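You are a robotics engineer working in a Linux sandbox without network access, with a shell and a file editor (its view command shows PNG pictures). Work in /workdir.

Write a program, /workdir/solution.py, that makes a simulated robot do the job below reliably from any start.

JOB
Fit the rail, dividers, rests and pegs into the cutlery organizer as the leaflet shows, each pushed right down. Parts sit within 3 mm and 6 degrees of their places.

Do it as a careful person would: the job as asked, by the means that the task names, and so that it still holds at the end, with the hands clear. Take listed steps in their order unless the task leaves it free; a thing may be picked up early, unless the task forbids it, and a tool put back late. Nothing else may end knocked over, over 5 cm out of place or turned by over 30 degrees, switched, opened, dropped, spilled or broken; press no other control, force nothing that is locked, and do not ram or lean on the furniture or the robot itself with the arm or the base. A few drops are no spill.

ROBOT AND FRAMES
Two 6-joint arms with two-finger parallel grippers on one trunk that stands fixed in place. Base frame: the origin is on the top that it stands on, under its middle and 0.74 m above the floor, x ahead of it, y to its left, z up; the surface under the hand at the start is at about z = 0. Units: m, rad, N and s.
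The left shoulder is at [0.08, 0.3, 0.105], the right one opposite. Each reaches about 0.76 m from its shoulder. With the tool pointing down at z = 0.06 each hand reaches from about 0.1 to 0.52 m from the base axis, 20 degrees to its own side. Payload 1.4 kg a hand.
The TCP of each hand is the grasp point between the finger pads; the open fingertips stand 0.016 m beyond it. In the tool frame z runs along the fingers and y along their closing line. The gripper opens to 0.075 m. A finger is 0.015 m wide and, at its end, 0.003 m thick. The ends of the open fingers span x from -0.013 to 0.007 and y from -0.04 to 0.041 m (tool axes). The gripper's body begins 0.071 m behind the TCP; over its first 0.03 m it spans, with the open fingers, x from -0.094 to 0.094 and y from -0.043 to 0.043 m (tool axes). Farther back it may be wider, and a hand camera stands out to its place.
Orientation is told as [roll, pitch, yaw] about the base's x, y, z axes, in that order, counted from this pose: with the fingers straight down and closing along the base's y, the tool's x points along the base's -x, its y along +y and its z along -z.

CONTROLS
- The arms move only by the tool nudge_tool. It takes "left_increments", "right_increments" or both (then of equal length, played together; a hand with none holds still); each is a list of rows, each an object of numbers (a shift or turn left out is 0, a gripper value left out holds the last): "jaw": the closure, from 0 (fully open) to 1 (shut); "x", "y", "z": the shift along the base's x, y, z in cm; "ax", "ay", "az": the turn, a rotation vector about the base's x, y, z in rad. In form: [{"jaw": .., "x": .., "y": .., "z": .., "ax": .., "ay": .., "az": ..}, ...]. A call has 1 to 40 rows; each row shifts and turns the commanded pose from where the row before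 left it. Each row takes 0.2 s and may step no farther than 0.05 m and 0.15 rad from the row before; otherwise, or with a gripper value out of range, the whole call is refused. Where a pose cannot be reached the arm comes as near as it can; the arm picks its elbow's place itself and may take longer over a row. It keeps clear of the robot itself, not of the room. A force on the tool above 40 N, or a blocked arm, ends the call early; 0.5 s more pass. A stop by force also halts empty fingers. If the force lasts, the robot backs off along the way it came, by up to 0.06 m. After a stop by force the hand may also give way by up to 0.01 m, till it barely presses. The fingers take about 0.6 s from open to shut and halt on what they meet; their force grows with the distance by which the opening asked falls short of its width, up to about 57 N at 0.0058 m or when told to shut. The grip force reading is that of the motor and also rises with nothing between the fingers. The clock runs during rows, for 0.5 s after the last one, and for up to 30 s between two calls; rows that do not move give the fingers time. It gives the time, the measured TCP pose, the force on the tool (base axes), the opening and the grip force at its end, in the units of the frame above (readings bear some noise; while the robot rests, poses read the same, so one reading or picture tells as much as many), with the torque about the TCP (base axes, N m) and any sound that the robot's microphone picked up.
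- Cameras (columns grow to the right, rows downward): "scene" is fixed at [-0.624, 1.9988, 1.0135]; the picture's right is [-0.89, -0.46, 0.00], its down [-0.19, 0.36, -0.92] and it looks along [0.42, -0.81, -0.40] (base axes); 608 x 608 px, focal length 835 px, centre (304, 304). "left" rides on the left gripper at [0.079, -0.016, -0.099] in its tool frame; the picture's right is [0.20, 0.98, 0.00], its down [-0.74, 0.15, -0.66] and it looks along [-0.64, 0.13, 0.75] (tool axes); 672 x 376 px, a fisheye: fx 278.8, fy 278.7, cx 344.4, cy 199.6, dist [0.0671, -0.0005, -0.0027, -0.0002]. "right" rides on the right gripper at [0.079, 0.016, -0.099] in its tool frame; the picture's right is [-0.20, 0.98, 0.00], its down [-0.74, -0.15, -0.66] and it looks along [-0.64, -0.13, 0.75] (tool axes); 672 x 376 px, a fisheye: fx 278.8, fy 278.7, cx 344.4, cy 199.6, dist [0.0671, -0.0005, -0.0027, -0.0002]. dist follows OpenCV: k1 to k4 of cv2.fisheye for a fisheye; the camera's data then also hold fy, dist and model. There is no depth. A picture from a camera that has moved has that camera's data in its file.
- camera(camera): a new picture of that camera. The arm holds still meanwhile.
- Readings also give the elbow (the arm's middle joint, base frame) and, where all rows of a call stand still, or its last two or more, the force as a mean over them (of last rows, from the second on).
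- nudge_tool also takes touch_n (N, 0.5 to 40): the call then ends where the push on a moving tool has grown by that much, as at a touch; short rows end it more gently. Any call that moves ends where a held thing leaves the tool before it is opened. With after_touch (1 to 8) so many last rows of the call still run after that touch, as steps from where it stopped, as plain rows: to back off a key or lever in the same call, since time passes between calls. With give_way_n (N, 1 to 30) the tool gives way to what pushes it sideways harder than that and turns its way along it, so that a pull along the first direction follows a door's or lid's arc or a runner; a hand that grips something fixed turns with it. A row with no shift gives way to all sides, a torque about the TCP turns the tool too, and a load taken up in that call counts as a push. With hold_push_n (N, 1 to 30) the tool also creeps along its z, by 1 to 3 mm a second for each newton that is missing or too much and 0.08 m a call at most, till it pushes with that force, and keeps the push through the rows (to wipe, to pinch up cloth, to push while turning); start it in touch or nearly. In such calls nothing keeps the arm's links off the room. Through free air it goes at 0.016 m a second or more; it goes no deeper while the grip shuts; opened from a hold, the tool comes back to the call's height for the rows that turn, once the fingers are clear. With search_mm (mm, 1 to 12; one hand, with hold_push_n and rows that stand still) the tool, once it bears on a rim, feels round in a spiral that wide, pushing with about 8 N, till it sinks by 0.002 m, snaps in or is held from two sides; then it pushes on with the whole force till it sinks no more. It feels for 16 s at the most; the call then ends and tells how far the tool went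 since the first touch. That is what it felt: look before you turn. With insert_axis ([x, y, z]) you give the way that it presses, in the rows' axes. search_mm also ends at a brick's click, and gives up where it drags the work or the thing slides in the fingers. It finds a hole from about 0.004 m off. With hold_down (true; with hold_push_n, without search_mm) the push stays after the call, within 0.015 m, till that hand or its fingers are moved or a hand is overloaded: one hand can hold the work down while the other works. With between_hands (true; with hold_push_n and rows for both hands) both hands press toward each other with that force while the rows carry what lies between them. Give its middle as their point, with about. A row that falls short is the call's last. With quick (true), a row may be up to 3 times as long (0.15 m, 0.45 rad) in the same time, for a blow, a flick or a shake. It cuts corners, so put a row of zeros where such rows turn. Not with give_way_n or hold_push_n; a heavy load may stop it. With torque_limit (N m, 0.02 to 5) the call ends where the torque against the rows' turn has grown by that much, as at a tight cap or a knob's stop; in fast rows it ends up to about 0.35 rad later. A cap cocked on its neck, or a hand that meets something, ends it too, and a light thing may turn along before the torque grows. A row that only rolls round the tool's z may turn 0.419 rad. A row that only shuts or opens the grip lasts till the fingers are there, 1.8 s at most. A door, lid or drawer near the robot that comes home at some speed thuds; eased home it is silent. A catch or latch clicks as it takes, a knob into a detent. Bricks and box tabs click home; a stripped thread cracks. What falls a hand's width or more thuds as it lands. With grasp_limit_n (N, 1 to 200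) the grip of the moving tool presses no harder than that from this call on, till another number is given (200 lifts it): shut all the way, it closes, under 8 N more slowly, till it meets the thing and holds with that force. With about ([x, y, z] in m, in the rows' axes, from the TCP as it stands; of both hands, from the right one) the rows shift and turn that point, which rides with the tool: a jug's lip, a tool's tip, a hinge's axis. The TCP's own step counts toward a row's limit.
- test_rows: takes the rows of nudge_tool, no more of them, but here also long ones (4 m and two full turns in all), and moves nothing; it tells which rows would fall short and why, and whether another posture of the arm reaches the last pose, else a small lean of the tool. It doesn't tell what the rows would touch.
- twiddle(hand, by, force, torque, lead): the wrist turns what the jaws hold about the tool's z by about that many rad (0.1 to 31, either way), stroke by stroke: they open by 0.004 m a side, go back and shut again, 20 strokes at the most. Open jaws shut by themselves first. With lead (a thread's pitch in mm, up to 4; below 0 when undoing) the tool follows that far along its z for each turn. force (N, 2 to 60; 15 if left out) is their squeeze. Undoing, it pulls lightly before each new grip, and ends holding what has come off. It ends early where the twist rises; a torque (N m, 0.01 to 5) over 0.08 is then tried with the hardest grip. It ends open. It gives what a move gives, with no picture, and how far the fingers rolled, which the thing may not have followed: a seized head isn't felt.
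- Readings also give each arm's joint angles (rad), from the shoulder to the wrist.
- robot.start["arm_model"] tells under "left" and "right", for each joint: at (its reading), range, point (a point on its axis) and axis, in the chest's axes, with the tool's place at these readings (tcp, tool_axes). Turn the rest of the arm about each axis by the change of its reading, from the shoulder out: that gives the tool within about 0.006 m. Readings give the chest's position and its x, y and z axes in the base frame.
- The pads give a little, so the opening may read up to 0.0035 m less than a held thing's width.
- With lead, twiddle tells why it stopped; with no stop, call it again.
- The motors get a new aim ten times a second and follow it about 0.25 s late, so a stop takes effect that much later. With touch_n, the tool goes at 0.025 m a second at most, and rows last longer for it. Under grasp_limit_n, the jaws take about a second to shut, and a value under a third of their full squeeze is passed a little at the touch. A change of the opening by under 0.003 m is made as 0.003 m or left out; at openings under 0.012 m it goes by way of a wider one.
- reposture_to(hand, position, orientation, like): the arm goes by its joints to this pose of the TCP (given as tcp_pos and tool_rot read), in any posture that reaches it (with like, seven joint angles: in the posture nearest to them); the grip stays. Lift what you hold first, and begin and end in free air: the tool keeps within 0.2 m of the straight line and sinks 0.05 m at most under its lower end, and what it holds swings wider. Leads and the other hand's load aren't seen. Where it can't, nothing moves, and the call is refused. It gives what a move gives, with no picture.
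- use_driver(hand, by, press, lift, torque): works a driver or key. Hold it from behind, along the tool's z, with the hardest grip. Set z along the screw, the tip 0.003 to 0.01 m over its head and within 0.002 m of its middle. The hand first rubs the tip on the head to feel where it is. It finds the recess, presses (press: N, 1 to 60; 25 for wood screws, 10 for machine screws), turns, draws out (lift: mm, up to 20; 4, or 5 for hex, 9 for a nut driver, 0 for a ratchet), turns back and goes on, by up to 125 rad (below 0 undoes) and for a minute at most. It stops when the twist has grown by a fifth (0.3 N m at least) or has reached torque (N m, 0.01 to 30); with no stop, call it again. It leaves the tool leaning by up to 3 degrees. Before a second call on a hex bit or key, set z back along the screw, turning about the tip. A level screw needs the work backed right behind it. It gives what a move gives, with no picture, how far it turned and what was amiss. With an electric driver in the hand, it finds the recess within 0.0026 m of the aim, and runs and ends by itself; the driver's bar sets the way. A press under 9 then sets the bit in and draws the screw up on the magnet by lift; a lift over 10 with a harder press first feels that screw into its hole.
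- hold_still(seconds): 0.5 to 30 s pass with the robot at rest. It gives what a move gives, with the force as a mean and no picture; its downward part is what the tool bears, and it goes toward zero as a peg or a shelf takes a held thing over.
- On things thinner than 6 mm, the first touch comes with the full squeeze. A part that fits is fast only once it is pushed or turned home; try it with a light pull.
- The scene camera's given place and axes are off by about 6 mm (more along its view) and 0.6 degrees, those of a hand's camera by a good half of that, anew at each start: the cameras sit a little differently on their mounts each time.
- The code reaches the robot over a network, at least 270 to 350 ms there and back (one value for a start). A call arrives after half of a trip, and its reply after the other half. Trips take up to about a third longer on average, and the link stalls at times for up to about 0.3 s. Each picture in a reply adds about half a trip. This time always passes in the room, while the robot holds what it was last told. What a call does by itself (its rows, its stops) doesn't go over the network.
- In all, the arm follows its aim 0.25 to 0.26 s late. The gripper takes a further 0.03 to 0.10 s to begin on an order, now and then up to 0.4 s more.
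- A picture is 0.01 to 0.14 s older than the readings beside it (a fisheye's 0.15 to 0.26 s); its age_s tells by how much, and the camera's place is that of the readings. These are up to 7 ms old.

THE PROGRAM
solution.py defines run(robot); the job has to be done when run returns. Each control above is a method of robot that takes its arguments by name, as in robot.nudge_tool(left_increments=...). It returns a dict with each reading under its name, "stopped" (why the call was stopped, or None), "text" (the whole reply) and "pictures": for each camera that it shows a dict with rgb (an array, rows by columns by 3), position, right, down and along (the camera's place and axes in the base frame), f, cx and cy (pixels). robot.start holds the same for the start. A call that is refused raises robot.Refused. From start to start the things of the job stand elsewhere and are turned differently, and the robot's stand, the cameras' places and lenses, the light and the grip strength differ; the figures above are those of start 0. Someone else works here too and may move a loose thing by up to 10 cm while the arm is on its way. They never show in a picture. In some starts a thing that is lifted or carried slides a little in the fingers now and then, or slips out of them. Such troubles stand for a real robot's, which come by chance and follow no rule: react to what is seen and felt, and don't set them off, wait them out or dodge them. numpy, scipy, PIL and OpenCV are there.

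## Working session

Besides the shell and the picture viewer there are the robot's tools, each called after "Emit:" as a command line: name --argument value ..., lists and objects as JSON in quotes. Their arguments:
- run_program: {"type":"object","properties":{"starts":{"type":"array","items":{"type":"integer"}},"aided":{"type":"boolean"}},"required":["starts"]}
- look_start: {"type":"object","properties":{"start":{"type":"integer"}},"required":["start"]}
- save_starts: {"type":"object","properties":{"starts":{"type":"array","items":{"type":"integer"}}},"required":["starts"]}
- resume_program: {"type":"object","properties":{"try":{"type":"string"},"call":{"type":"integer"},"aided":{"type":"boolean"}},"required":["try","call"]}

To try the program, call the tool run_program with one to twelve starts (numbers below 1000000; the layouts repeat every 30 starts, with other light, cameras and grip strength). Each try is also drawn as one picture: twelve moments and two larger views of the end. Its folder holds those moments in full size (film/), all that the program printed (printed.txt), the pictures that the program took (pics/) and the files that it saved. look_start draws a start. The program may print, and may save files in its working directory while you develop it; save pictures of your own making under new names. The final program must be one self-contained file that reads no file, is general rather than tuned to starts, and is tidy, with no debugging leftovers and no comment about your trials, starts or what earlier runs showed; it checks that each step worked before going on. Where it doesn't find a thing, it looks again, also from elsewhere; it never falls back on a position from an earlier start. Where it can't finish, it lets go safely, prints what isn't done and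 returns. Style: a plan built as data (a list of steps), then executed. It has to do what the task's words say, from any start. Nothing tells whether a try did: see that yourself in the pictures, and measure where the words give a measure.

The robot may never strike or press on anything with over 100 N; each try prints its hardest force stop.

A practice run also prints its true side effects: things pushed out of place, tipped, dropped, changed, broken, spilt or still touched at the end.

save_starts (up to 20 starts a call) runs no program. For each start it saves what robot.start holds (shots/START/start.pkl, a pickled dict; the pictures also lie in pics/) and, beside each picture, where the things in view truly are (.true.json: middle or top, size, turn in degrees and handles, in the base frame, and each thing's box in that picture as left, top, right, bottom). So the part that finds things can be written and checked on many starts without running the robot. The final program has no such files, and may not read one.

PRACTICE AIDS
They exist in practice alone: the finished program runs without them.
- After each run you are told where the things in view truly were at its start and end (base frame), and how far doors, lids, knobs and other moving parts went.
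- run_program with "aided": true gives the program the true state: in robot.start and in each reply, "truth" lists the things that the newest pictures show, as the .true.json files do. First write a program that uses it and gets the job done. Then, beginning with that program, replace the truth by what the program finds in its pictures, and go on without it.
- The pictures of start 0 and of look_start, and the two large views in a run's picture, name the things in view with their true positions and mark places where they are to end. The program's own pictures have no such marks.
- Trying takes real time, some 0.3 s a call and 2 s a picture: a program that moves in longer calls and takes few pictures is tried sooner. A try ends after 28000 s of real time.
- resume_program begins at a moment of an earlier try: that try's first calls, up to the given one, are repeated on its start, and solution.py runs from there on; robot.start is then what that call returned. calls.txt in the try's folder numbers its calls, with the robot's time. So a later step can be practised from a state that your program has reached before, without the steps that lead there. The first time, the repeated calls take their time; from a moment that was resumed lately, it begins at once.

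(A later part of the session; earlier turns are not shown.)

Emit:
run_program --starts '[30,34,38,39,40,43,44,45,46,47,48,49]' --aided true

```text
start 30: the program ran to its end; ended at 1785 s after 660 calls; force stops 0; side effects: none; picture: runs/023_start30/film.png
truly, at the start (base frame, m): cutlery organizer middle [0.303, 0.211, 0.03], turned -73.0 degrees; cross rail middle [0.36, 0.58, 0.028], turned 0.0 degrees; long divider middle [0.305, 0.54, 0.028], turned 0.0 degrees; long divider middle [0.305, 0.5, 0.028], turned 0.0 degrees; long divider middle [0.305, 0.46, 0.028], turned 0.0 degrees; short divider middle [0.393, -0.085, 0.028], turned 0.0 degrees; short divider middle [0.393, -0.155, 0.028], turned 0.0 degrees; dish peg middle [0.26, -0.065, 0.043], turned -90.0 degrees; dish peg middle [0.26, -0.12, 0.043], turned -90.0 degrees; dish peg middle [0.26, -0.175, 0.043], turned -90.0 degrees; dish peg middle [0.315, -0.065, 0.043], turned -90.0 degrees; dish peg middle [0.315, -0.12, 0.043], turned -90.0 degrees; dish peg middle [0.315, -0.175, 0.043], turned -90.0 degrees; cutlery rest middle [0.14, -0.092, 0.009], turned -75.0 degrees; cutlery rest middle [0.087, -0.153, 0.02], turned 177.0 degrees; cutlery rest middle [0.249, -0.264, 0.02], turned -14.0 degrees
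truly, at the end (base frame, m): cutlery organizer middle [0.303, 0.211, 0.03], turned -73.0 degrees; cross rail middle [0.362, 0.23, 0.037], turned -73.0 degrees; long divider middle [0.302, 0.217, 0.037], turned 17.0 degrees; long divider middle [0.285, 0.272, 0.037], turned 17.0 degrees; long divider middle [0.266, 0.327, 0.037], turned 17.0 degrees; short divider middle [0.404, 0.184, 0.037], turned 17.0 degrees; short divider middle [0.422, 0.124, 0.037], turned 17.0 degrees; dish peg middle [0.356, 0.158, 0.043], turned 18.0 degrees; dish peg middle [0.301, 0.187, 0.043], turned -87.0 degrees; dish peg middle [0.26, 0.174, 0.043], turned -88.0 degrees; dish peg middle [0.37, 0.116, 0.043], turned 3.0 degrees; dish peg middle [0.341, 0.061, 0.043], turned -58.0 degrees; dish peg middle [0.298, 0.048, 0.043], turned -30.0 degrees; cutlery rest middle [0.301, 0.248, 0.025], turned 107.0 degrees; cutlery rest middle [0.267, 0.359, 0.025], turned -73.0 degrees; cutlery rest middle [0.285, 0.303, 0.025], turned 107.0 degrees
All parts are fitted.
JUDGE OK [1.5 0. ]
cpu 67 pictures 155 troubles 0 jams 0

start 34: the program ran to its end; ended at 2517 s after 953 calls; force stops 0; side effects: none; picture: runs/023_start34/film.png
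truly, at the start (base frame, m): cutlery organizer middle [0.326, -0.191, 0.03], turned 82.0 degrees; cross rail middle [0.36, 0.18, 0.028], turned 0.0 degrees; long divider middle [0.305, 0.14, 0.028], turned 0.0 degrees; long divider middle [0.305, 0.1, 0.028], turned 0.0 degrees; long divider middle [0.305, 0.06, 0.028], turned 0.0 degrees; short divider middle [0.393, -0.485, 0.028], turned 0.0 degrees; short divider middle [0.393, -0.555, 0.028], turned 0.0 degrees; dish peg middle [0.26, -0.465, 0.043], turned -90.0 degrees; dish peg middle [0.26, -0.52, 0.043], turned -90.0 degrees; dish peg middle [0.26, -0.575, 0.043], turned -90.0 degrees; dish peg middle [0.315, -0.465, 0.043], turned -90.0 degrees; dish peg middle [0.315, -0.52, 0.043], turned -90.0 degrees; dish peg middle [0.315, -0.575, 0.043], turned -90.0 degrees; cutlery rest middle [0.152, -0.457, 0.02], turned 63.0 degrees; cutlery rest middle [0.016, -0.426, 0.02], turned -123.0 degrees; cutlery rest middle [0.016, -0.561, 0.02], turned -34.0 degrees
truly, at the end (base frame, m): cutlery organizer middle [0.326, -0.191, 0.03], turned 82.0 degrees; cross rail middle [0.265, -0.183, 0.037], turned 82.0 degrees; long divider middle [0.325, -0.197, 0.037], turned 172.0 degrees; long divider middle [0.31, -0.312, 0.037], turned 172.0 degrees; long divider middle [0.318, -0.254, 0.037], turned 172.0 degrees; short divider middle [0.247, -0.123, 0.037], turned 173.0 degrees; short divider middle [0.256, -0.062, 0.037], turned 172.0 degrees; dish peg middle [0.306, -0.077, 0.043], turned -8.0 degrees; dish peg middle [0.399, -0.045, 0.043], turned 38.0 degrees; dish peg middle [0.338, -0.17, 0.043], turned 67.0 degrees; dish peg middle [0.3, -0.12, 0.043], turned -68.0 degrees; dish peg middle [0.381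, -0.176, 0.043], turned 22.0 degrees; dish peg middle [0.355, -0.039, 0.043], turned 52.0 degrees; cutlery rest middle [0.304, -0.282, 0.025], turned -98.0 degrees; cutlery rest middle [0.312, -0.224, 0.025], turned -98.0 degrees; cutlery rest middle [0.296, -0.341, 0.025], turned -97.0 degrees
All parts are fitted.
JUDGE OK [1.2 1. ]
cpu 87 pictures 221 troubles 1 jams 21

start 38: the program ran to its end; ended at 1653 s after 639 calls; force stops 0; side effects: none; picture: runs/023_start38/film.png
truly, at the start (base frame, m): cutlery organizer middle [0.281, 0.112, 0.03], turned -99.0 degrees; cross rail middle [0.36, 0.48, 0.028], turned 0.0 degrees; long divider middle [0.305, 0.44, 0.028], turned 0.0 degrees; long divider middle [0.305, 0.4, 0.028], turned 0.0 degrees; long divider middle [0.305, 0.36, 0.028], turned 0.0 degrees; short divider middle [0.393, -0.185, 0.028], turned 0.0 degrees; short divider middle [0.393, -0.255, 0.028], turned 0.0 degrees; dish peg middle [0.26, -0.165, 0.043], turned -90.0 degrees; dish peg middle [0.26, -0.22, 0.043], turned -90.0 degrees; dish peg middle [0.26, -0.275, 0.043], turned -90.0 degrees; dish peg middle [0.315, -0.165, 0.043], turned -90.0 degrees; dish peg middle [0.315, -0.22, 0.043], turned -90.0 degrees; dish peg middle [0.315, -0.275, 0.043], turned -90.0 degrees; cutlery rest middle [0.12, -0.149, 0.02], turned -106.0 degrees; cutlery rest middle [0.299, -0.36, 0.02], turned -143.0 degrees; leaflet middle [0.571, 0.142, 0.133], turned -92.0 degrees
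truly, at the end (base frame, m): cutlery organizer middle [0.281, 0.112, 0.03], turned -99.0 degrees; cross rail middle [0.342, 0.103, 0.037], turned -99.0 degrees; long divider middle [0.299, 0.232, 0.037], turned -9.0 degrees; long divider middle [0.291, 0.176, 0.037], turned -9.0 degrees; long divider middle [0.282, 0.118, 0.037], turned -9.0 degrees; short divider middle [0.349, -0.018, 0.037], turned -9.0 degrees; short divider middle [0.359, 0.043, 0.037], turned -8.0 degrees; dish peg middle [0.249, -0.04, 0.043], turned -68.0 degrees; dish peg middle [0.225, 0.098, 0.043], turned -69.0 degrees; dish peg middle [0.205, -0.032, 0.043], turned -9.0 degrees; dish peg middle [0.269, 0.092, 0.043], turned -24.0 degrees; dish peg middle [0.298, -0.002, 0.043], turned -113.0 degrees; dish peg middle [0.305, 0.041, 0.043], turned -98.0 degrees; cutlery rest middle [0.295, 0.145, 0.025], turned -100.0 degrees; cutlery rest middle [0.314, 0.261, 0.025], turned -98.0 degrees; cutlery rest middle [0.305, 0.203, 0.025], turned -98.0 degrees
All parts are fitted.
JUDGE OK [1.4 1. ]
cpu 60 pictures 145 troubles 0 jams 6

start 39: the program ran to its end; ended at 1616 s after 639 calls; force stops 0; side effects: none; picture: runs/023_start39/film.png
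truly, at the start (base frame, m): cutlery organizer middle [0.279, 0.29, 0.03], turned -95.0 degrees; cross rail middle [0.36, 0.68, 0.028], turned 0.0 degrees; long divider middle [0.305, 0.64, 0.028], turned 0.0 degrees; long divider middle [0.305, 0.6, 0.028], turned 0.0 degrees; long divider middle [0.305, 0.56, 0.028], turned 0.0 degrees; short divider middle [0.393, 0.015, 0.028], turned 0.0 degrees; short divider middle [0.393, -0.055, 0.028], turned 0.0 degrees; dish peg middle [0.26, 0.035, 0.043], turned -90.0 degrees; dish peg middle [0.26, -0.02, 0.043], turned -90.0 degrees; dish peg middle [0.26, -0.075, 0.043], turned -90.0 degrees; dish peg middle [0.315, 0.035, 0.043], turned -90.0 degrees; dish peg middle [0.315, -0.02, 0.043], turned -90.0 degrees; dish peg middle [0.315, -0.075, 0.043], turned -90.0 degrees; cutlery rest middle [0.2, 0.04, 0.025], turned -90.0 degrees; cutlery rest middle [0.093, -0.027, 0.02], turned 159.0 degrees; cutlery rest middle [0.202, -0.169, 0.02], turned -28.0 degrees
truly, at the end (base frame, m): cutlery organizer middle [0.279, 0.29, 0.03], turned -95.0 degrees; cross rail middle [0.34, 0.285, 0.037], turned -94.0 degrees; long divider middle [0.278, 0.297, 0.037], turned -4.0 degrees; long divider middle [0.283, 0.355, 0.037], turned -5.0 degrees; long divider middle [0.289, 0.412, 0.037], turned -5.0 degrees; short divider middle [0.362, 0.227, 0.037], turned -5.0 degrees; short divider middle [0.357, 0.165, 0.037], turned -4.0 degrees; dish peg middle [0.309, 0.221, 0.043], turned -4.0 degrees; dish peg middle [0.269, 0.268, 0.043], turned -94.0 degrees; dish peg middle [0.225, 0.272, 0.043], turned -79.0 degrees; dish peg middle [0.305, 0.178, 0.043], turned -4.0 degrees; dish peg middle [0.258, 0.137, 0.043],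 turned -94.0 degrees; dish peg middle [0.214, 0.141, 0.043], turned -125.0 degrees; cutlery rest middle [0.301, 0.441, 0.025], turned 85.0 degrees; cutlery rest middle [0.291, 0.324, 0.025], turned -95.0 degrees; cutlery rest middle [0.296, 0.382, 0.025], turned 85.0 degrees
All parts are fitted.
JUDGE OK [2. 1.]
cpu 58 pictures 146 troubles 0 jams 4

start 40: the program ran to its end; ended at 3092 s after 1214 calls; force stops 0; side effects: none; picture: runs/023_start40/film.png
truly, at the start (base frame, m): cutlery organizer middle [0.309, 0.089, 0.03], turned 76.0 degrees; cross rail middle [0.36, 0.48, 0.028], turned 0.0 degrees; long divider middle [0.305, 0.44, 0.028], turned 0.0 degrees; long divider middle [0.305, 0.4, 0.028], turned 0.0 degrees; long divider middle [0.305, 0.36, 0.028], turned 0.0 degrees; short divider middle [0.393, -0.185, 0.028], turned 0.0 degrees; short divider middle [0.393, -0.255, 0.028], turned 0.0 degrees; dish peg middle [0.26, -0.165, 0.043], turned -90.0 degrees; dish peg middle [0.26, -0.22, 0.043], turned -90.0 degrees; dish peg middle [0.26, -0.275, 0.043], turned -90.0 degrees; dish peg middle [0.315, -0.165, 0.043], turned -90.0 degrees; dish peg middle [0.315, -0.22, 0.043], turned -90.0 degrees; dish peg middle [0.315, -0.275, 0.043], turned -90.0 degrees; cutlery rest middle [0.013, -0.12, 0.02], turned 58.0 degrees; cutlery rest middle [0.2, -0.22, 0.025], turned -90.0 degrees; cutlery rest middle [0.273, -0.368, 0.02], turned 46.0 degrees
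truly, at the end (base frame, m): cutlery organizer middle [0.309, 0.088, 0.03], turned 76.0 degrees; cross rail middle [0.249, 0.104, 0.037], turned 76.0 degrees; long divider middle [0.28, -0.03, 0.037], turned 166.0 degrees; long divider middle [0.294, 0.027, 0.037], turned 166.0 degrees; long divider middle [0.307, 0.082, 0.037], turned 166.0 degrees; short divider middle [0.238, 0.164, 0.037], turned 166.0 degrees; short divider middle [0.253, 0.225, 0.037], turned 166.0 degrees; dish peg middle [0.26, -0.165, 0.043], turned -90.0 degrees; dish peg middle [0.26, -0.22, 0.043], turned -90.0 degrees; dish peg middle [0.26, -0.275, 0.043], turned -90.0 degrees; dish peg middle [0.315, -0.165, 0.043], turned -90.0 degrees; dish peg middle [0.315, -0.22, 0.043], turned -90.0 degrees; dish peg middle [0.315, -0.275, 0.043], turned -90.0 degrees; cutlery rest middle [0.276, 0.001, 0.025], turned 75.0 degrees; cutlery rest middle [0.201, -0.226, 0.035], turned -91.0 degrees; cutlery rest middle [0.262, -0.057, 0.025], turned 75.0 degrees
JUDGE BAD rest 3(57,1,0) peg 1(327,0,0) peg 2(369,0,0) peg 3(273,0,0) n7 [1.4 1. ]
CRASH RuntimeError('development limit')
cpu 128 pictures 242 troubles 10 jams 48

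start 43: the program ran to its end; ended at 2030 s after 744 calls; force stops 0; side effects: none; picture: runs/023_start43/film.png
truly, at the start (base frame, m): cutlery organizer middle [0.307, 0.194, 0.03], turned -85.0 degrees; cross rail middle [0.36, 0.58, 0.028], turned 0.0 degrees; long divider middle [0.305, 0.54, 0.028], turned 0.0 degrees; long divider middle [0.305, 0.5, 0.028], turned 0.0 degrees; long divider middle [0.305, 0.46, 0.028], turned 0.0 degrees; short divider middle [0.393, -0.085, 0.028], turned 0.0 degrees; short divider middle [0.393, -0.155, 0.028], turned 0.0 degrees; dish peg middle [0.26, -0.065, 0.043], turned -90.0 degrees; dish peg middle [0.26, -0.12, 0.043], turned -90.0 degrees; dish peg middle [0.26, -0.175, 0.043], turned -90.0 degrees; dish peg middle [0.315, -0.065, 0.043], turned -90.0 degrees; dish peg middle [0.315, -0.12, 0.043], turned -90.0 degrees; dish peg middle [0.315, -0.175, 0.043], turned -90.0 degrees; cutlery rest middle [0.071, 0.058, 0.02], turned -13.0 degrees; cutlery rest middle [0.2, -0.12, 0.025], turned -90.0 degrees; cutlery rest middle [0.244, -0.235, 0.02], turned -117.0 degrees
truly, at the end (base frame, m): cutlery organizer middle [0.307, 0.194, 0.03], turned -85.0 degrees; cross rail middle [0.369, 0.198, 0.037], turned -86.0 degrees; long divider middle [0.307, 0.199, 0.037], turned 5.0 degrees; long divider middle [0.302, 0.257, 0.037], turned 5.0 degrees; long divider middle [0.297, 0.315, 0.037], turned 4.0 degrees; short divider middle [0.399, 0.145, 0.037], turned 4.0 degrees; short divider middle [0.403, 0.082, 0.037], turned 5.0 degrees; dish peg middle [0.347, 0.13, 0.043], turned 4.0 degrees; dish peg middle [0.3, 0.171, 0.043], turned -100.0 degrees; dish peg middle [0.256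, 0.167, 0.043], turned -84.0 degrees; dish peg middle [0.351, 0.086, 0.043], turned -24.0 degrees; dish peg middle [0.31, 0.039, 0.043], turned -55.0 degrees; dish peg middle [0.267, 0.036, 0.043], turned -27.0 degrees; cutlery rest middle [0.31, 0.287, 0.025], turned -86.0 degrees; cutlery rest middle [0.305, 0.346, 0.025], turned 94.0 degrees; cutlery rest middle [0.314, 0.229, 0.025], turned -86.0 degrees
All parts are fitted.
JUDGE OK [2.5 1. ]
cpu 68 pictures 165 troubles 0 jams 5

start 44: the program ran to its end; ended at 1559 s after 612 calls; force stops 0; side effects: none; picture: runs/023_start44/film.png
truly, at the start (base frame, m): cutlery organizer middle [0.271, -0.185, 0.03], turned -93.0 degrees; cross rail middle [0.36, 0.18, 0.028], turned 0.0 degrees; long divider middle [0.305, 0.14, 0.028], turned 0.0 degrees; long divider middle [0.305, 0.1, 0.028], turned 0.0 degrees; long divider middle [0.305, 0.06, 0.028], turned 0.0 degrees; short divider middle [0.393, -0.485, 0.028], turned 0.0 degrees; short divider middle [0.393, -0.555, 0.028], turned 0.0 degrees; dish peg middle [0.26, -0.465, 0.043], turned -90.0 degrees; dish peg middle [0.26, -0.52, 0.043], turned -90.0 degrees; dish peg middle [0.26, -0.575, 0.043], turned -90.0 degrees; dish peg middle [0.315, -0.465, 0.043], turned -90.0 degrees; dish peg middle [0.315, -0.52, 0.043], turned -90.0 degrees; dish peg middle [0.315, -0.575, 0.043], turned -90.0 degrees; cutlery rest middle [0.068, -0.422, 0.02], turned 7.0 degrees; cutlery rest middle [0.052, -0.565, 0.02], turned 105.0 degrees; cutlery rest middle [0.269, -0.667, 0.02], turned -124.0 degrees
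truly, at the end (base frame, m): cutlery organizer middle [0.271, -0.185, 0.03], turned -93.0 degrees; cross rail middle [0.333, -0.189, 0.037], turned -94.0 degrees; long divider middle [0.279, -0.064, 0.037], turned -3.0 degrees; long divider middle [0.272, -0.18, 0.037], turned -3.0 degrees; long divider middle [0.275, -0.121, 0.037], turned -3.0 degrees; short divider middle [0.355, -0.246, 0.037], turned -3.0 degrees; short divider middle [0.351, -0.308, 0.037], turned -3.0 degrees; dish peg middle [0.3, -0.297, 0.043], turned -3.0 degrees; dish peg middle [0.253, -0.339, 0.043], turned -19.0 degrees; dish peg middle [0.261, -0.207, 0.043], turned 72.0 degrees; dish peg middle [0.302, -0.254, 0.043], turned -63.0 degrees; dish peg middle [0.209, -0.337, 0.043], turned 12.0 degrees; worn cartridge middle [0.198, 0.84, 0.034], turned -90.0 degrees
All parts are fitted.
JUDGE OK [2.2 1. ]
cpu 58 pictures 143 troubles 0 jams 3

start 45: the program ran to its end; ended at 1788 s after 664 calls; force stops 0; side effects: none; picture: runs/023_start45/film.png
truly, at the start (base frame, m): cutlery organizer middle [0.315, 0.315, 0.03], turned 97.0 degrees; cross rail middle [0.36, 0.68, 0.028], turned 0.0 degrees; long divider middle [0.305, 0.64, 0.028], turned 0.0 degrees; long divider middle [0.305, 0.6, 0.028], turned 0.0 degrees; long divider middle [0.305, 0.56, 0.028], turned 0.0 degrees; short divider middle [0.393, 0.015, 0.028], turned 0.0 degrees; short divider middle [0.393, -0.055, 0.028], turned 0.0 degrees; dish peg middle [0.26, 0.035, 0.043], turned -90.0 degrees; dish peg middle [0.26, -0.02, 0.043], turned -90.0 degrees; dish peg middle [0.26, -0.075, 0.043], turned -90.0 degrees; dish peg middle [0.315, 0.035, 0.043], turned -90.0 degrees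; dish peg middle [0.315, -0.02, 0.043], turned -90.0 degrees; dish peg middle [0.315, -0.075, 0.043], turned -90.0 degrees; cutlery rest middle [0.031, 0.112, 0.02], turned 151.0 degrees; cutlery rest middle [0.093, -0.016, 0.02], turned -5.0 degrees; leaflet middle [0.582, 0.288, 0.133], turned -90.0 degrees
truly, at the end (base frame, m): cutlery organizer middle [0.315, 0.315, 0.03], turned 97.0 degrees; cross rail middle [0.255, 0.308, 0.037], turned 97.0 degrees; long divider middle [0.331, 0.194, 0.037], turned -173.0 degrees; long divider middle [0.324, 0.253, 0.037], turned -173.0 degrees; long divider middle [0.316, 0.309, 0.037], turned -173.0 degrees; short divider middle [0.214, 0.422, 0.037], turned -172.0 degrees; short divider middle [0.222, 0.36, 0.037], turned -173.0 degrees; dish peg middle [0.272, 0.377, 0.043], turned 8.0 degrees; dish peg middle [0.321, 0.339, 0.043], turned 82.0 degrees; dish peg middle [0.364, 0.345, 0.043], turned -96.0 degrees; dish peg middle [0.266, 0.42, 0.043], turned -7.0 degrees; dish peg middle [0.304, 0.47, 0.043], turned 98.0 degrees; dish peg middle [0.348, 0.475, 0.043], turned 65.0 degrees; cutlery rest middle [0.31, 0.28, 0.025], turned 98.0 degrees; cutlery rest middle [0.318, 0.222, 0.025], turned 97.0 degrees
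All parts are fitted.
JUDGE OK [1.9 1. ]
cpu 68 pictures 158 troubles 1 jams 2

start 46: the program ran to its end; ended at 1672 s after 630 calls; force stops 0; side effects: none; picture: runs/023_start46/film.png
truly, at the start (base frame, m): cutlery organizer middle [0.267, 0.205, 0.03], turned -92.0 degrees; cross rail middle [0.36, 0.58, 0.028], turned 0.0 degrees; long divider middle [0.305, 0.54, 0.028], turned 0.0 degrees; long divider middle [0.305, 0.5, 0.028], turned 0.0 degrees; long divider middle [0.305, 0.46, 0.028], turned 0.0 degrees; short divider middle [0.393, -0.085, 0.028], turned 0.0 degrees; short divider middle [0.393, -0.155, 0.028], turned 0.0 degrees; dish peg middle [0.26, -0.065, 0.043], turned -90.0 degrees; dish peg middle [0.26, -0.12, 0.043], turned -90.0 degrees; dish peg middle [0.26, -0.175, 0.043], turned -90.0 degrees; dish peg middle [0.315, -0.065, 0.043], turned -90.0 degrees; dish peg middle [0.315, -0.12, 0.043], turned -90.0 degrees; dish peg middle [0.315, -0.175, 0.043], turned -90.0 degrees; cutlery rest middle [0.2, -0.06, 0.025], turned -90.0 degrees; cutlery rest middle [0.149, -0.136, 0.02], turned 162.0 degrees; cutlery rest middle [0.08, -0.146, 0.02], turned -22.0 degrees
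truly, at the end (base frame, m): cutlery organizer middle [0.267, 0.205, 0.03], turned -92.0 degrees; cross rail middle [0.328, 0.203, 0.037], turned -92.0 degrees; long divider middle [0.267, 0.212, 0.037], turned -2.0 degrees; long divider middle [0.268, 0.269, 0.037], turned -2.0 degrees; long divider middle [0.27, 0.327, 0.037], turned -2.0 degrees; short divider middle [0.35, 0.085, 0.037], turned -1.0 degrees; short divider middle [0.353, 0.146, 0.037], turned -2.0 degrees; dish peg middle [0.3, 0.137, 0.043], turned -1.0 degrees; dish peg middle [0.257, 0.183, 0.043], turned -104.0 degrees; dish peg middle [0.213, 0.184, 0.043], turned -91.0 degrees; dish peg middle [0.299, 0.093, 0.043], turned -16.0 degrees; dish peg middle [0.254, 0.051, 0.043], turned -61.0 degrees; dish peg middle [0.209, 0.053, 0.043], turned -32.0 degrees; cutlery rest middle [0.28, 0.298, 0.025], turned 88.0 degrees; cutlery rest middle [0.281, 0.357, 0.025], turned -93.0 degrees; cutlery rest middle [0.277, 0.24, 0.025], turned -92.0 degrees
All parts are fitted.
JUDGE OK [1.3 1. ]
cpu 59 pictures 149 troubles 1 jams 1

start 47: the program ran to its end; ended at 2361 s after 853 calls; force stops 0; side effects: none; picture: runs/023_start47/film.png
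truly, at the start (base frame, m): cutlery organizer middle [0.344, 0.195, 0.03], turned -94.0 degrees; cross rail middle [0.36, 0.58, 0.028], turned 0.0 degrees; long divider middle [0.305, 0.54, 0.028], turned 0.0 degrees; long divider middle [0.305, 0.5, 0.028], turned 0.0 degrees; long divider middle [0.305, 0.46, 0.028], turned 0.0 degrees; short divider middle [0.393, -0.085, 0.028], turned 0.0 degrees; short divider middle [0.393, -0.155, 0.028], turned 0.0 degrees; dish peg middle [0.26, -0.065, 0.043], turned -90.0 degrees; dish peg middle [0.26, -0.12, 0.043], turned -90.0 degrees; dish peg middle [0.26, -0.175, 0.043], turned -90.0 degrees; dish peg middle [0.315, -0.065, 0.043], turned -90.0 degrees; dish peg middle [0.315, -0.12, 0.043], turned -90.0 degrees; dish peg middle [0.315, -0.175, 0.043], turned -90.0 degrees; cutlery rest middle [0.161, -0.059, 0.02], turned 137.0 degrees; cutlery rest middle [0.148, -0.149, 0.02], turned 165.0 degrees; cutlery rest middle [0.261, -0.323, 0.02], turned -80.0 degrees
truly, at the end (base frame, m): cutlery organizer middle [0.344, 0.195, 0.03], turned -94.0 degrees; cross rail middle [0.407, 0.19, 0.037], turned -94.0 degrees; long divider middle [0.346, 0.2, 0.037], turned -4.0 degrees; long divider middle [0.349, 0.259, 0.037], turned -4.0 degrees; long divider middle [0.354, 0.317, 0.037], turned -4.0 degrees; short divider middle [0.429, 0.132, 0.037], turned -4.0 degrees; short divider middle [0.424, 0.071, 0.037], turned -4.0 degrees; dish peg middle [0.375, 0.125, 0.043], turned -4.0 degrees; dish peg middle [0.334, 0.173, 0.043], turned -109.0 degrees; dish peg middle [0.29, 0.176, 0.043], turned -94.0 degrees; dish peg middle [0.372, 0.082, 0.043], turned -34.0 degrees; dish peg middle [0.325, 0.041,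 0.043], turned -64.0 degrees; dish peg middle [0.281, 0.045, 0.043], turned -35.0 degrees; cutlery rest middle [0.357, 0.228, 0.025], turned -94.0 degrees; cutlery rest middle [0.365, 0.346, 0.025], turned -94.0 degrees; cutlery rest middle [0.361, 0.286, 0.025], turned -94.0 degrees
All parts are fitted.
JUDGE OK [1.9 0. ]
cpu 97 pictures 213 troubles 5 jams 6

start 48: the program ran to its end; ended at 1841 s after 715 calls; force stops 0; side effects: none; picture: runs/023_start48/film.png
truly, at the start (base frame, m): cutlery organizer middle [0.325, 0.003, 0.03], turned -86.0 degrees; cross rail middle [0.36, 0.38, 0.028], turned 0.0 degrees; long divider middle [0.305, 0.34, 0.028], turned 0.0 degrees; long divider middle [0.305, 0.3, 0.028], turned 0.0 degrees; long divider middle [0.305, 0.26, 0.028], turned 0.0 degrees; short divider middle [0.393, -0.285, 0.028], turned 0.0 degrees; short divider middle [0.393, -0.355, 0.028], turned 0.0 degrees; dish peg middle [0.26, -0.265, 0.043], turned -90.0 degrees; dish peg middle [0.26, -0.32, 0.043], turned -90.0 degrees; dish peg middle [0.26, -0.375, 0.043], turned -90.0 degrees; dish peg middle [0.315, -0.265, 0.043], turned -90.0 degrees; dish peg middle [0.315, -0.32, 0.043], turned -90.0 degrees; dish peg middle [0.315, -0.375, 0.043], turned -90.0 degrees; cutlery rest middle [0.004, -0.121, 0.02], turned 80.0 degrees; cutlery rest middle [0.193, -0.48, 0.02], turned -177.0 degrees; leaflet middle [0.601, -0.016, 0.133], turned -90.0 degrees
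truly, at the end (base frame, m): cutlery organizer middle [0.325, 0.003, 0.03], turned -86.0 degrees; cross rail middle [0.387, 0.007, 0.037], turned -86.0 degrees; long divider middle [0.32, 0.067, 0.037], turned 4.0 degrees; long divider middle [0.324, 0.008, 0.037], turned 4.0 degrees; long divider middle [0.317, 0.124, 0.037], turned 4.0 degrees; short divider middle [0.417, -0.047, 0.037], turned 5.0 degrees; short divider middle [0.421, -0.11, 0.037], turned 4.0 degrees; dish peg middle [0.284, -0.155, 0.043], turned -25.0 degrees; dish peg middle [0.275, -0.023, 0.043], turned -10.0 degrees; dish peg middle [0.327, -0.152, 0.043], turned 48.0 degrees; dish peg middle [0.365, -0.061, 0.043], turned -56.0 degrees; dish peg middle [0.368, -0.105, 0.043], turned -86.0 degrees; cutlery rest middle [0.329, 0.096, 0.025], turned 94.0 degrees; cutlery rest middle [0.333, 0.038, 0.025], turned 94.0 degrees; cutlery rest middle [0.325, 0.155, 0.025], turned -86.0 degrees
All parts are fitted.
JUDGE OK [1.5 1. ]
cpu 66 pictures 158 troubles 0 jams 9

start 49: the program ran to its end; ended at 1661 s after 646 calls; force stops 0; side effects: none; picture: runs/023_start49/film.png
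truly, at the start (base frame, m): cutlery organizer middle [0.291, 0.159, 0.03], turned -95.0 degrees; cross rail middle [0.36, 0.53, 0.028], turned 0.0 degrees; long divider middle [0.305, 0.49, 0.028], turned 0.0 degrees; long divider middle [0.305, 0.45, 0.028], turned 0.0 degrees; long divider middle [0.305, 0.41, 0.028], turned 0.0 degrees; short divider middle [0.393, -0.135, 0.028], turned 0.0 degrees; short divider middle [0.393, -0.205, 0.028], turned 0.0 degrees; dish peg middle [0.26, -0.115, 0.043], turned -90.0 degrees; dish peg middle [0.26, -0.17, 0.043], turned -90.0 degrees; dish peg middle [0.26, -0.225, 0.043], turned -90.0 degrees; dish peg middle [0.315, -0.115, 0.043], turned -90.0 degrees; dish peg middle [0.315, -0.17, 0.043], turned -90.0 degrees; dish peg middle [0.315, -0.225, 0.043], turned -90.0 degrees; cutlery rest middle [0.2, -0.11, 0.025], turned -90.0 degrees; cutlery rest middle [0.077, -0.059, 0.02], turned -124.0 degrees; cutlery rest middle [0.238, -0.337, 0.02], turned -153.0 degrees
truly, at the end (base frame, m): cutlery organizer middle [0.291, 0.159, 0.03], turned -95.0 degrees; cross rail middle [0.353, 0.153, 0.037], turned -95.0 degrees; long divider middle [0.292, 0.164, 0.037], turned -5.0 degrees; long divider middle [0.298, 0.222, 0.037], turned -5.0 degrees; long divider middle [0.302, 0.28, 0.037], turned -5.0 degrees; short divider middle [0.374, 0.095, 0.037], turned -5.0 degrees; short divider middle [0.368, 0.034, 0.037], turned -5.0 degrees; dish peg middle [0.321, 0.089, 0.043], turned -4.0 degrees; dish peg middle [0.28, 0.137, 0.043], turned -109.0 degrees; dish peg middle [0.225, 0.01, 0.043], turned -20.0 degrees; dish peg middle [0.317, 0.046, 0.043], turned -154.0 degrees; dish peg middle [0.269, 0.006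, 0.043], turned -65.0 degrees; dish peg middle [0.237, 0.141, 0.043], turned -19.0 degrees; cutlery rest middle [0.314, 0.31, 0.025], turned 85.0 degrees; cutlery rest middle [0.309, 0.25, 0.025], turned -95.0 degrees; cutlery rest middle [0.304, 0.192, 0.025], turned -96.0 degrees
All parts are fitted.
JUDGE OK [1.6 1. ]
cpu 58 pictures 141 troubles 0 jams 4
```

```bash
cd /workdir; ls; ls runs | tail -15; wc -l src/*; grep -E "=====|TROUBLE|STOP|\] find " runs/023_start40/trace.txt | head -60
```

```text
__pycache__
dev
pics
runs
shots
solution.py
src
src_018
src_v1
start0
021_start5
021_start7
022_start0
023_start30
023_start34
023_start38
023_start39
023_start40
023_start43
023_start44
023_start45
023_start46
023_start47
023_start48
023_start49
  130 src/a_head.py
  176 src/b_shapes.py
  223 src/c_vision.py
   82 src/d_belief.py
  197 src/e_hand.py
  122 src/f_room.py
  378 src/g_bench.py
  208 src/h_plan.py
  336 src/i_job.py
 1852 total
[19 t80 p8] fit =========== cross rail
[19 t80 p8] find rest
[23 t90 p10] find rest
[25 t96 p11] find rest
[69 t214 p20] fit =========== long divider 1
[129 t378 p34] fit =========== long divider 2
[192 t542 p48] fit =========== long divider 3
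[256 t709 p62] fit =========== short divider 1
[317 t876 p76] fit =========== short divider 2
[379 t1040 p90] fit =========== rest 1
[416 t1133 p98] fit =========== rest 2
[454 t1229 p106] fit =========== rest 3
[700 t1821 p149] TROUBLE in insert the rest won't go in
[700 t1821 p149] TROUBLE in put the rest won't go in
[931 t2370 p189] TROUBLE in insert the rest won't go in
[931 t2370 p189] TROUBLE in put the rest won't go in
[1185 t2981 p231] TROUBLE in insert the rest won't go in
[1185 t2981 p231] TROUBLE in put the rest won't go in
[1202 t3031 p236] TROUBLE in pick the rest isn't where it was
[1202 t3031 p236] find rest
[1213 t3060 p241] TROUBLE in plan no grip brings a rest to its place
[1213 t3060 p241] TROUBLE in plan no grip brings a rest to its place
[1213 t3060 p241] TROUBLE in plan no grip brings a rest to its place
[1213 t3060 p241] TROUBLE in plan no grip brings a rest to its place
[1213 t3060 p241] TROUBLE in plan no grip brings a rest to its place
[1213 t3060 p241] TROUBLE in plan no grip brings a rest to its place
[1213 t3060 p241] TROUBLE in plan no grip brings a rest to its place
```

```bash
cd /workdir; cat src/i_job.py
```

```text
# ---------------------------------------------------------------- the job

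Step = collections.namedtuple("Step", "name shape x y yaw")

# The leaflet's steps: what goes where in the organizer (mm, degrees).
PLAN = ([Step("cross rail", RAIL, 0, RAIL_Y, 0)]
        + [Step(f"long divider {k}", LONG_DIVIDER, x, 0, 90) for k, x in enumerate(SLOTS[:3], 1)]
        + [Step(f"short divider {k}", SHORT_DIVIDER, x, RAIL_Y + 25.5, 90) for k, x in enumerate(SLOTS[3:], 1)]
        + [Step(f"rest {k}", REST, x, y, 0) for k, (x, y) in enumerate(REST_HOLES, 1)]
        + [Step(f"peg {k}", PEG, *GRID[hole], 0)
           for k, hole in enumerate(((0, 1), (0, 2), (1, 0), (1, 3), (2, 0), (2, 3)), 1)])

MOVES_PER_STEP = 30
RESISTANCE = 7.0
TIPPING = 0.011  # the wrist gives this far when one end of a plate meets something
MOST_JAMS = 16
HOVER = 5 * MM
SAG = 2 * MM


def ends_of(shape):
    """The two ends of a part's lower edge; for a round part, the middle of its foot twice."""
    reach = shape.high[0] * (len(shape.turns) < 3)
    return np.array([(-reach, 0, 0), (reach, 0, 0)])


def misfit(part, frame):
    """The offsets of the part's ends from where they'd be at this pose, along the base's axes."""
    return carry(part.frame, ends_of(part.shape)) - carry(frame, ends_of(part.shape))


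class Search:
    """Guesses at how far sight is off at a narrow spot: lengthwise, sideways and in sway. Each jam rules some out."""

    def __init__(self, shape, random):
        self.pinned, self.lever = shape in PINNED, shape.high[0]
        self.errors = random.standard_t(4, (1500, 3)) * (0.9, 0.8, 0 if self.pinned else 0.6) * MM
        self.weights, self.offset = np.ones(len(self.errors)), np.zeros(3)

    def chances(self, offset):
        """The chance of each of the two ends to pass at this offset, by each guess."""
        x, y, sway = ((self.errors + offset) / MM).T
        return 1 / (1 + ((x / 1.1) ** 2 + (np.array([y - sway, y + sway]) / (1.1 if self.pinned else 0.8)) ** 2) ** 2)

    def jammed(self, offsets, ends):
        """Take in that one of these ends didn't pass at these offsets, and choose the next try."""
        offset = np.array([*offsets[:, :2].mean(0), 0 if self.pinned else (offsets[1, 1] - offsets[0, 1]) / 2])
        self.weights *= 1 - 0.9 * self.chances(offset)[ends].min(0)
        self.offset = max(-self.errors[:300], key=lambda trial: self.chances(trial).min(0) @ self.weights)

    @property
    def frame(self):
        return flat(*self.offset[:2], self.offset[2] / self.lever)


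class Job:
    """Carries out the plan, part by part.

    `leg` is the carry under way, `venture` the hand and tool pose last tried, `lost` what has to be looked for.
    """

    def __init__(self, robot):
        self.bench = Bench(robot)
        self.room, self.planner = self.bench.room, Planner(self.bench)
        self.fitted, self.lost, self.leg, self.venture = {}, [], None, None

    # Small moves near the work.

    @staticmethod
    def stages(hand, start, end):
        """Heights from start to end, one to a row; a loaded hand goes slowly, so as to keep to its line."""
        return np.linspace(start, end, 2 + int(abs(end - start) / ((2 if hand.load else 4) * MM)))[1:]

    def glide(self, hand, goal):
        """Move straight up or down to a pose, after the short way sideways."""
        hand.creep([shift(z=z) @ goal for z in self.stages(hand, hand.tool.frame[2, 3] - goal[2, 3], 0)])

    def settle(self, hand, goal, tolerance):
        """Glide to a pose and correct by the readings, till the load or the tool is this near or meets something."""
        points = carry(hand.load.own, ends_of(hand.load.shape)) if hand.load else np.zeros((1, 3))
        for _ in range(4):
            self.glide(hand, goal)
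            if norm(hand.force) > RESISTANCE or (hand.load and self.room.gap_now(hand) < 1 * MM):
                return
            hand.trim_aim()
            offsets = (carry(hand.tool.frame, points) - carry(goal, points)) * (1, 1, 0.5)
            if np.linalg.norm(offsets, axis=1).max() < tolerance:
                return

    def rise(self, hand, height):
        """Move the aim straight to this height over the tool, or as far as the arm can."""
        aim = hand.true_pose(hand.aim)
        heights = self.stages(hand, 0, hand.tool.frame[2, 3] + height - aim[2, 3])
        path = hand.solve(np.array([shift(z=z) for z in heights]) @ aim)
        hand.play(list(itertools.takewhile(hand.reaches, path)), pace=0.3, pause=1)

    def arrive(self, hand, goal, heights, jaw=None):
        """Travel to the greatest of these heights above a tool pose that the arm reaches with ease."""
        self.venture = hand, goal
        options = hand.solve(np.array([shift(z=height) for height in heights]) @ goal)
        self.room.travel(hand, options[np.flatnonzero(hand.slack(options) > 0.04).max(initial=0)], jaw)

    # Picking up.

    def hover(self, leg):
        """Bring the open fingers over the part, by sight, and give the tool's pose for the grip."""
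        part, hand, bench = leg.part, leg.hand, self.bench
        self.arrive(hand, part.frame @ leg.grip.tool, leg.places[ORIGIN].rise + np.arange(4) * 4 * MM, leg.grip.width + 2 * PLAY)
        for _ in range(4):
            view = bench.picture(hand)
            bench.see_ground(view, part.parent)
            loose = spread((0, 0, 4), (4, 4, 0), level(part.frame))
            if not bench.see(view, part, loose, least=0.3 if part.parent else 0.45):
                raise Lost(part)
            goal = part.frame @ leg.grip.tool
            if norm((goal - hand.tool.frame)[:2, 3]) < 6 * MM:
                return goal
            self.glide(hand, shift(z=leg.places[ORIGIN].rise) @ goal)
        raise Trouble(f"the hand doesn't come to rest over the {part.name}")

    def pick(self, leg):
        part, hand, grip, fixture = leg.part, leg.hand, leg.grip, leg.part.parent
        goal = self.hover(leg)
        self.settle(hand, goal, 1.2 * MM)
        if hand.tool.frame[2, 3] > goal[2, 3] + 5 * MM:
            raise Trouble(f"the fingers don't get round the {part.name}")
        hand.play(jaw=0)
        if not -4 * MM < hand.opening - grip.width < 2 * MM:
            hand.play(jaw=grip.width + 2 * PLAY)
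            raise Lost(part)
        view = self.bench.picture(hand)
        if fixture:
            self.bench.see(view, fixture)
        offset = twist(inverse(hand.tool.frame) @ part.frame @ grip.tool) * (0, 1, 0, 1, 0, 1)
        doubt = spread((0.3, 0.5, 0.25), (0.7, 0.25, 0.7), grip.tool) * (1 if fixture else 4)
        part.put(hand.tool, untwist(offset) @ inverse(grip.tool), doubt)
        hand.load, self.leg = part, leg
        self.see_load(view)
        self.rise(hand, leg.places[ORIGIN].rise)
        self.see_load(self.bench.picture(hand))
        slid = twist(part.own @ grip.tool)
        if norm(slid[3:]) > 10 * MM or norm(slid[:3]) > 15 * DEG:
            leg.to_go[:] += 2 * LEG_COST * (np.arange(len(leg.places)) != ORIGIN)

    def check_load(self, hand):
        """Make sure that the fingers still hold their part."""
        if hand.load and hand.opening < self.leg.grip.width - 4.5 * MM:
            part, hand.load, self.leg = hand.load, None, None
            part.put(None, part.frame, SNUG)
            raise Lost(part)

    def see_load(self, view):
        self.check_load(view.hand)
        self.bench.see_load(view)

    # Setting down.

    def watch(self, hand, place):
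        """Take a picture of the part over its place, and give its offsets from there."""
        view = self.bench.picture(hand)
        self.bench.see_ground(view, place.fixture)
        self.see_load(view)
        return misfit(hand.load, place.frame)

    def aim(self, hand, place, height):
        """Bring the part to this height above its place, and line it up by sight."""
        for _ in range(5):
            offsets = self.watch(hand, place)
            aside, low = np.linalg.norm(offsets[:, :2], axis=1).max(), offsets[:, 2].min()
            if max(aside, 0.4 * abs(offsets[:, 2] - height).max()) < (2.5 if place.fixture else 6) * MM:
                return
            over = shift(z=max(height, low) if aside > 8 * MM else height) @ place.frame
            self.settle(hand, over @ inverse(hand.load.own), 1.5 * MM)

    def thread(self, hand, place, search, gate, bottom):
        """Lower the part step by step from over a gate; if it meets something, gives its offsets and the ends that did."""
        part, pinned = hand.load, place.shape in PINNED
        self.aim(hand, place, gate + HOVER)
        goal = place.frame @ search.frame @ inverse(part.own)
        self.settle(hand, shift(z=gate + HOVER) @ goal, 0.7 * MM)
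        level_lag = hand.lag()[1]
        offsets = misfit(part, place.frame) @ place.frame[:3, :3]
        for height in np.append(np.arange(gate + 2 * MM, bottom + 1 * MM, -3 * MM), bottom):
            if hand.force[2] > RESISTANCE:
                break
            self.glide(hand, shift(z=height) @ goal)
            tipped = 0 if pinned or height < 8 * MM else (hand.lag()[1] - level_lag) * part.own[1, 1]
            if abs(tipped) > TIPPING or hand.force[2] > RESISTANCE:
                return offsets, [int(tipped < 0)] if abs(tipped) > TIPPING else [0, 1]
            offsets = misfit(part, place.frame) @ place.frame[:3, :3]
        return (offsets, [0, 1]) if hand.force[2] > RESISTANCE else None

    def insert(self, hand, place):
        """Thread the part through the place's gates and push it home."""
        gates = place.gates or [4 * MM]
        searches = {gate: Search(place.shape, self.bench.random) for gate in gates}
        gate, jams = gates[0], 0
        while jams < MOST_JAMS:
            lower = [other for other in gates if other < gate]
            jam = self.thread(hand, place, searches[gate], gate, lower[0] + HOVER if lower else -14 * MM)
            if lower and not jam:
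                gate = lower[0]
                continue
            if not place.gates:
                return self.rise(hand, 1 * MM)
            heights = self.watch(hand, place)[:, 2]
            if heights.max() + SAG < (5.5 if place.shape in PINNED else 8) * MM:
                return self.rise(hand, 1 * MM)
            gate, jams = min(gates, key=lambda other: abs(other - heights.max() - SAG)), jams + 1
            if jam:
                searches[gate].jammed(*jam)
            gate = gate if jams % 5 else gates[0]
            self.rise(hand, gate + HOVER - heights.min())
        raise Trouble(f"the {hand.load.name} won't go in")

    def release(self, hand, place):
        """Let go of the part, and check that it stays."""
        part, width = hand.load, self.leg.grip.width
        held = part.frame
        hand.play(jaw=width + 2 * PLAY)
        hand.load = self.leg = None
        if place.fixture:
            part.put(place.fixture, place.local, PLAY_IN_SEAT[part.shape])
        else:
            rest = flat(*held[:2, 3], yaw_of(held @ inverse(place.local))) @ shift(*-place.local[:2, 3]) @ place.local
            part.put(None, rest, spread((0.2, 0.2, 1.5), (1.5, 1.5, 0.2), level(rest)))
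        self.rise(hand, CLEAR)
        view = self.bench.picture(hand)
        self.bench.see_ground(view, place.fixture, strict=False)
        if not self.bench.see(view, part, least=0.35):
            raise Lost(part)

    def put(self, leg):
        """Take the held part to the best place that is left for it."""
        place = self.planner.destination(leg)
        self.arrive(leg.hand, place.frame @ inverse(leg.part.own), place.rise + np.arange(7) * 4 * MM)
        self.insert(leg.hand, place)
        self.release(leg.hand, place)

    # The steps.

    def back_off(self):
        """Lift the hands out of whatever they are close to."""
        for hand in self.bench.hands:
            for _ in range(3):
                if self.room.gap_now(hand) < 6 * MM:
                    self.rise(hand, CLEAR / 2)

    def seat(self, step):
        return Place(step.shape, self.bench.tray, flat(step.x * MM, step.y * MM, step.yaw * DEG, FLOOR * MM))

    def fit(self, step):
        """Bring a part to the step's seat, dealing with whatever goes wrong on the way."""
        spare = [thing for thing in self.bench.things if thing.shape is step.shape and thing not in self.fitted.values()]
        seat, origin, trouble = self.seat(step), [], None
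        for _ in range(MOVES_PER_STEP):
            try:
                for hand in self.bench.hands:
                    self.check_load(hand)
                if trouble:
                    self.back_off()
                trouble = None
                if self.lost:
                    self.bench.find(self.lost[-1], [seat] + origin)
                    self.lost.pop()
                elif self.leg:
                    self.put(self.leg)
                elif any(map(seat.holds, spare)):
                    self.fitted[step] = next(filter(seat.holds, spare))
                    return
                else:
                    leg = self.planner.plan(spare, seat)
                    origin = [leg.places[ORIGIN]]
                    self.pick(leg)
                    spare = [leg.part]
            except Trouble as error:
                trouble = error
                if self.venture:
                    self.planner.failures[self.venture[0]].append(self.venture[1])
                    self.venture = None
                if isinstance(error, Lost) and error.thing not in self.lost:
                    self.lost.append(error.thing)
        raise Trouble(f"{step.name}: {trouble or 'it takes too many moves'}")

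    def inspect(self):
        """Look the organizer over, and take back the steps whose parts no picture shows in their seats."""
        doubtful = dict(self.fitted)
        for _ in range(4):
            if doubtful:
                view = self.bench.look(np.array([carry(part.frame, part.shape.high * UP) for part in doubtful.values()]), 0.22,
                                       skip=doubtful.values())
                self.bench.see_ground(view, self.bench.tray, strict=False)
                doubtful = {step: part for step, part in doubtful.items() if not self.bench.see(view, part, least=0.4)}
        for step in doubtful:
            del self.fitted[step]
        return list(doubtful.items())

    def wind_up(self):
        """Set down what is still held, and take the hands clear."""
        for _ in range(5):
            with contextlib.suppress(Trouble):
                for hand in self.bench.hands:
                    self.check_load(hand)
                self.back_off()
                if self.leg:
                    self.leg.to_go[SEAT] = np.inf
                    self.put(self.leg)
                for hand in self.bench.hands:
                    self.room.travel(hand, hand.home)
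                return
        if self.leg:
            with contextlib.suppress(Trouble):
                self.leg.hand.nudge([{"z": -1.0}] * 30, touch_n=6)
            with contextlib.suppress(Trouble):
                self.leg.hand.play(jaw=self.leg.grip.width + 2 * PLAY)
                self.rise(self.leg.hand, 2 * CLEAR)

    def do(self, plan):
        try:
            self.lost = self.bench.survey()
            for step in plan:
                self.fit(step)
            for step, part in self.inspect():
                self.lost.append(part)
                self.fit(step)
        except Trouble as trouble:
            print(f"Stopped, because {trouble}.")
        self.wind_up()
        undone = [step.name for step in plan if step not in self.fitted]
        print("Not done: " + ", ".join(undone) if undone else "All parts are fitted.")


def run(robot):
    Job(robot).do(PLAN)
```

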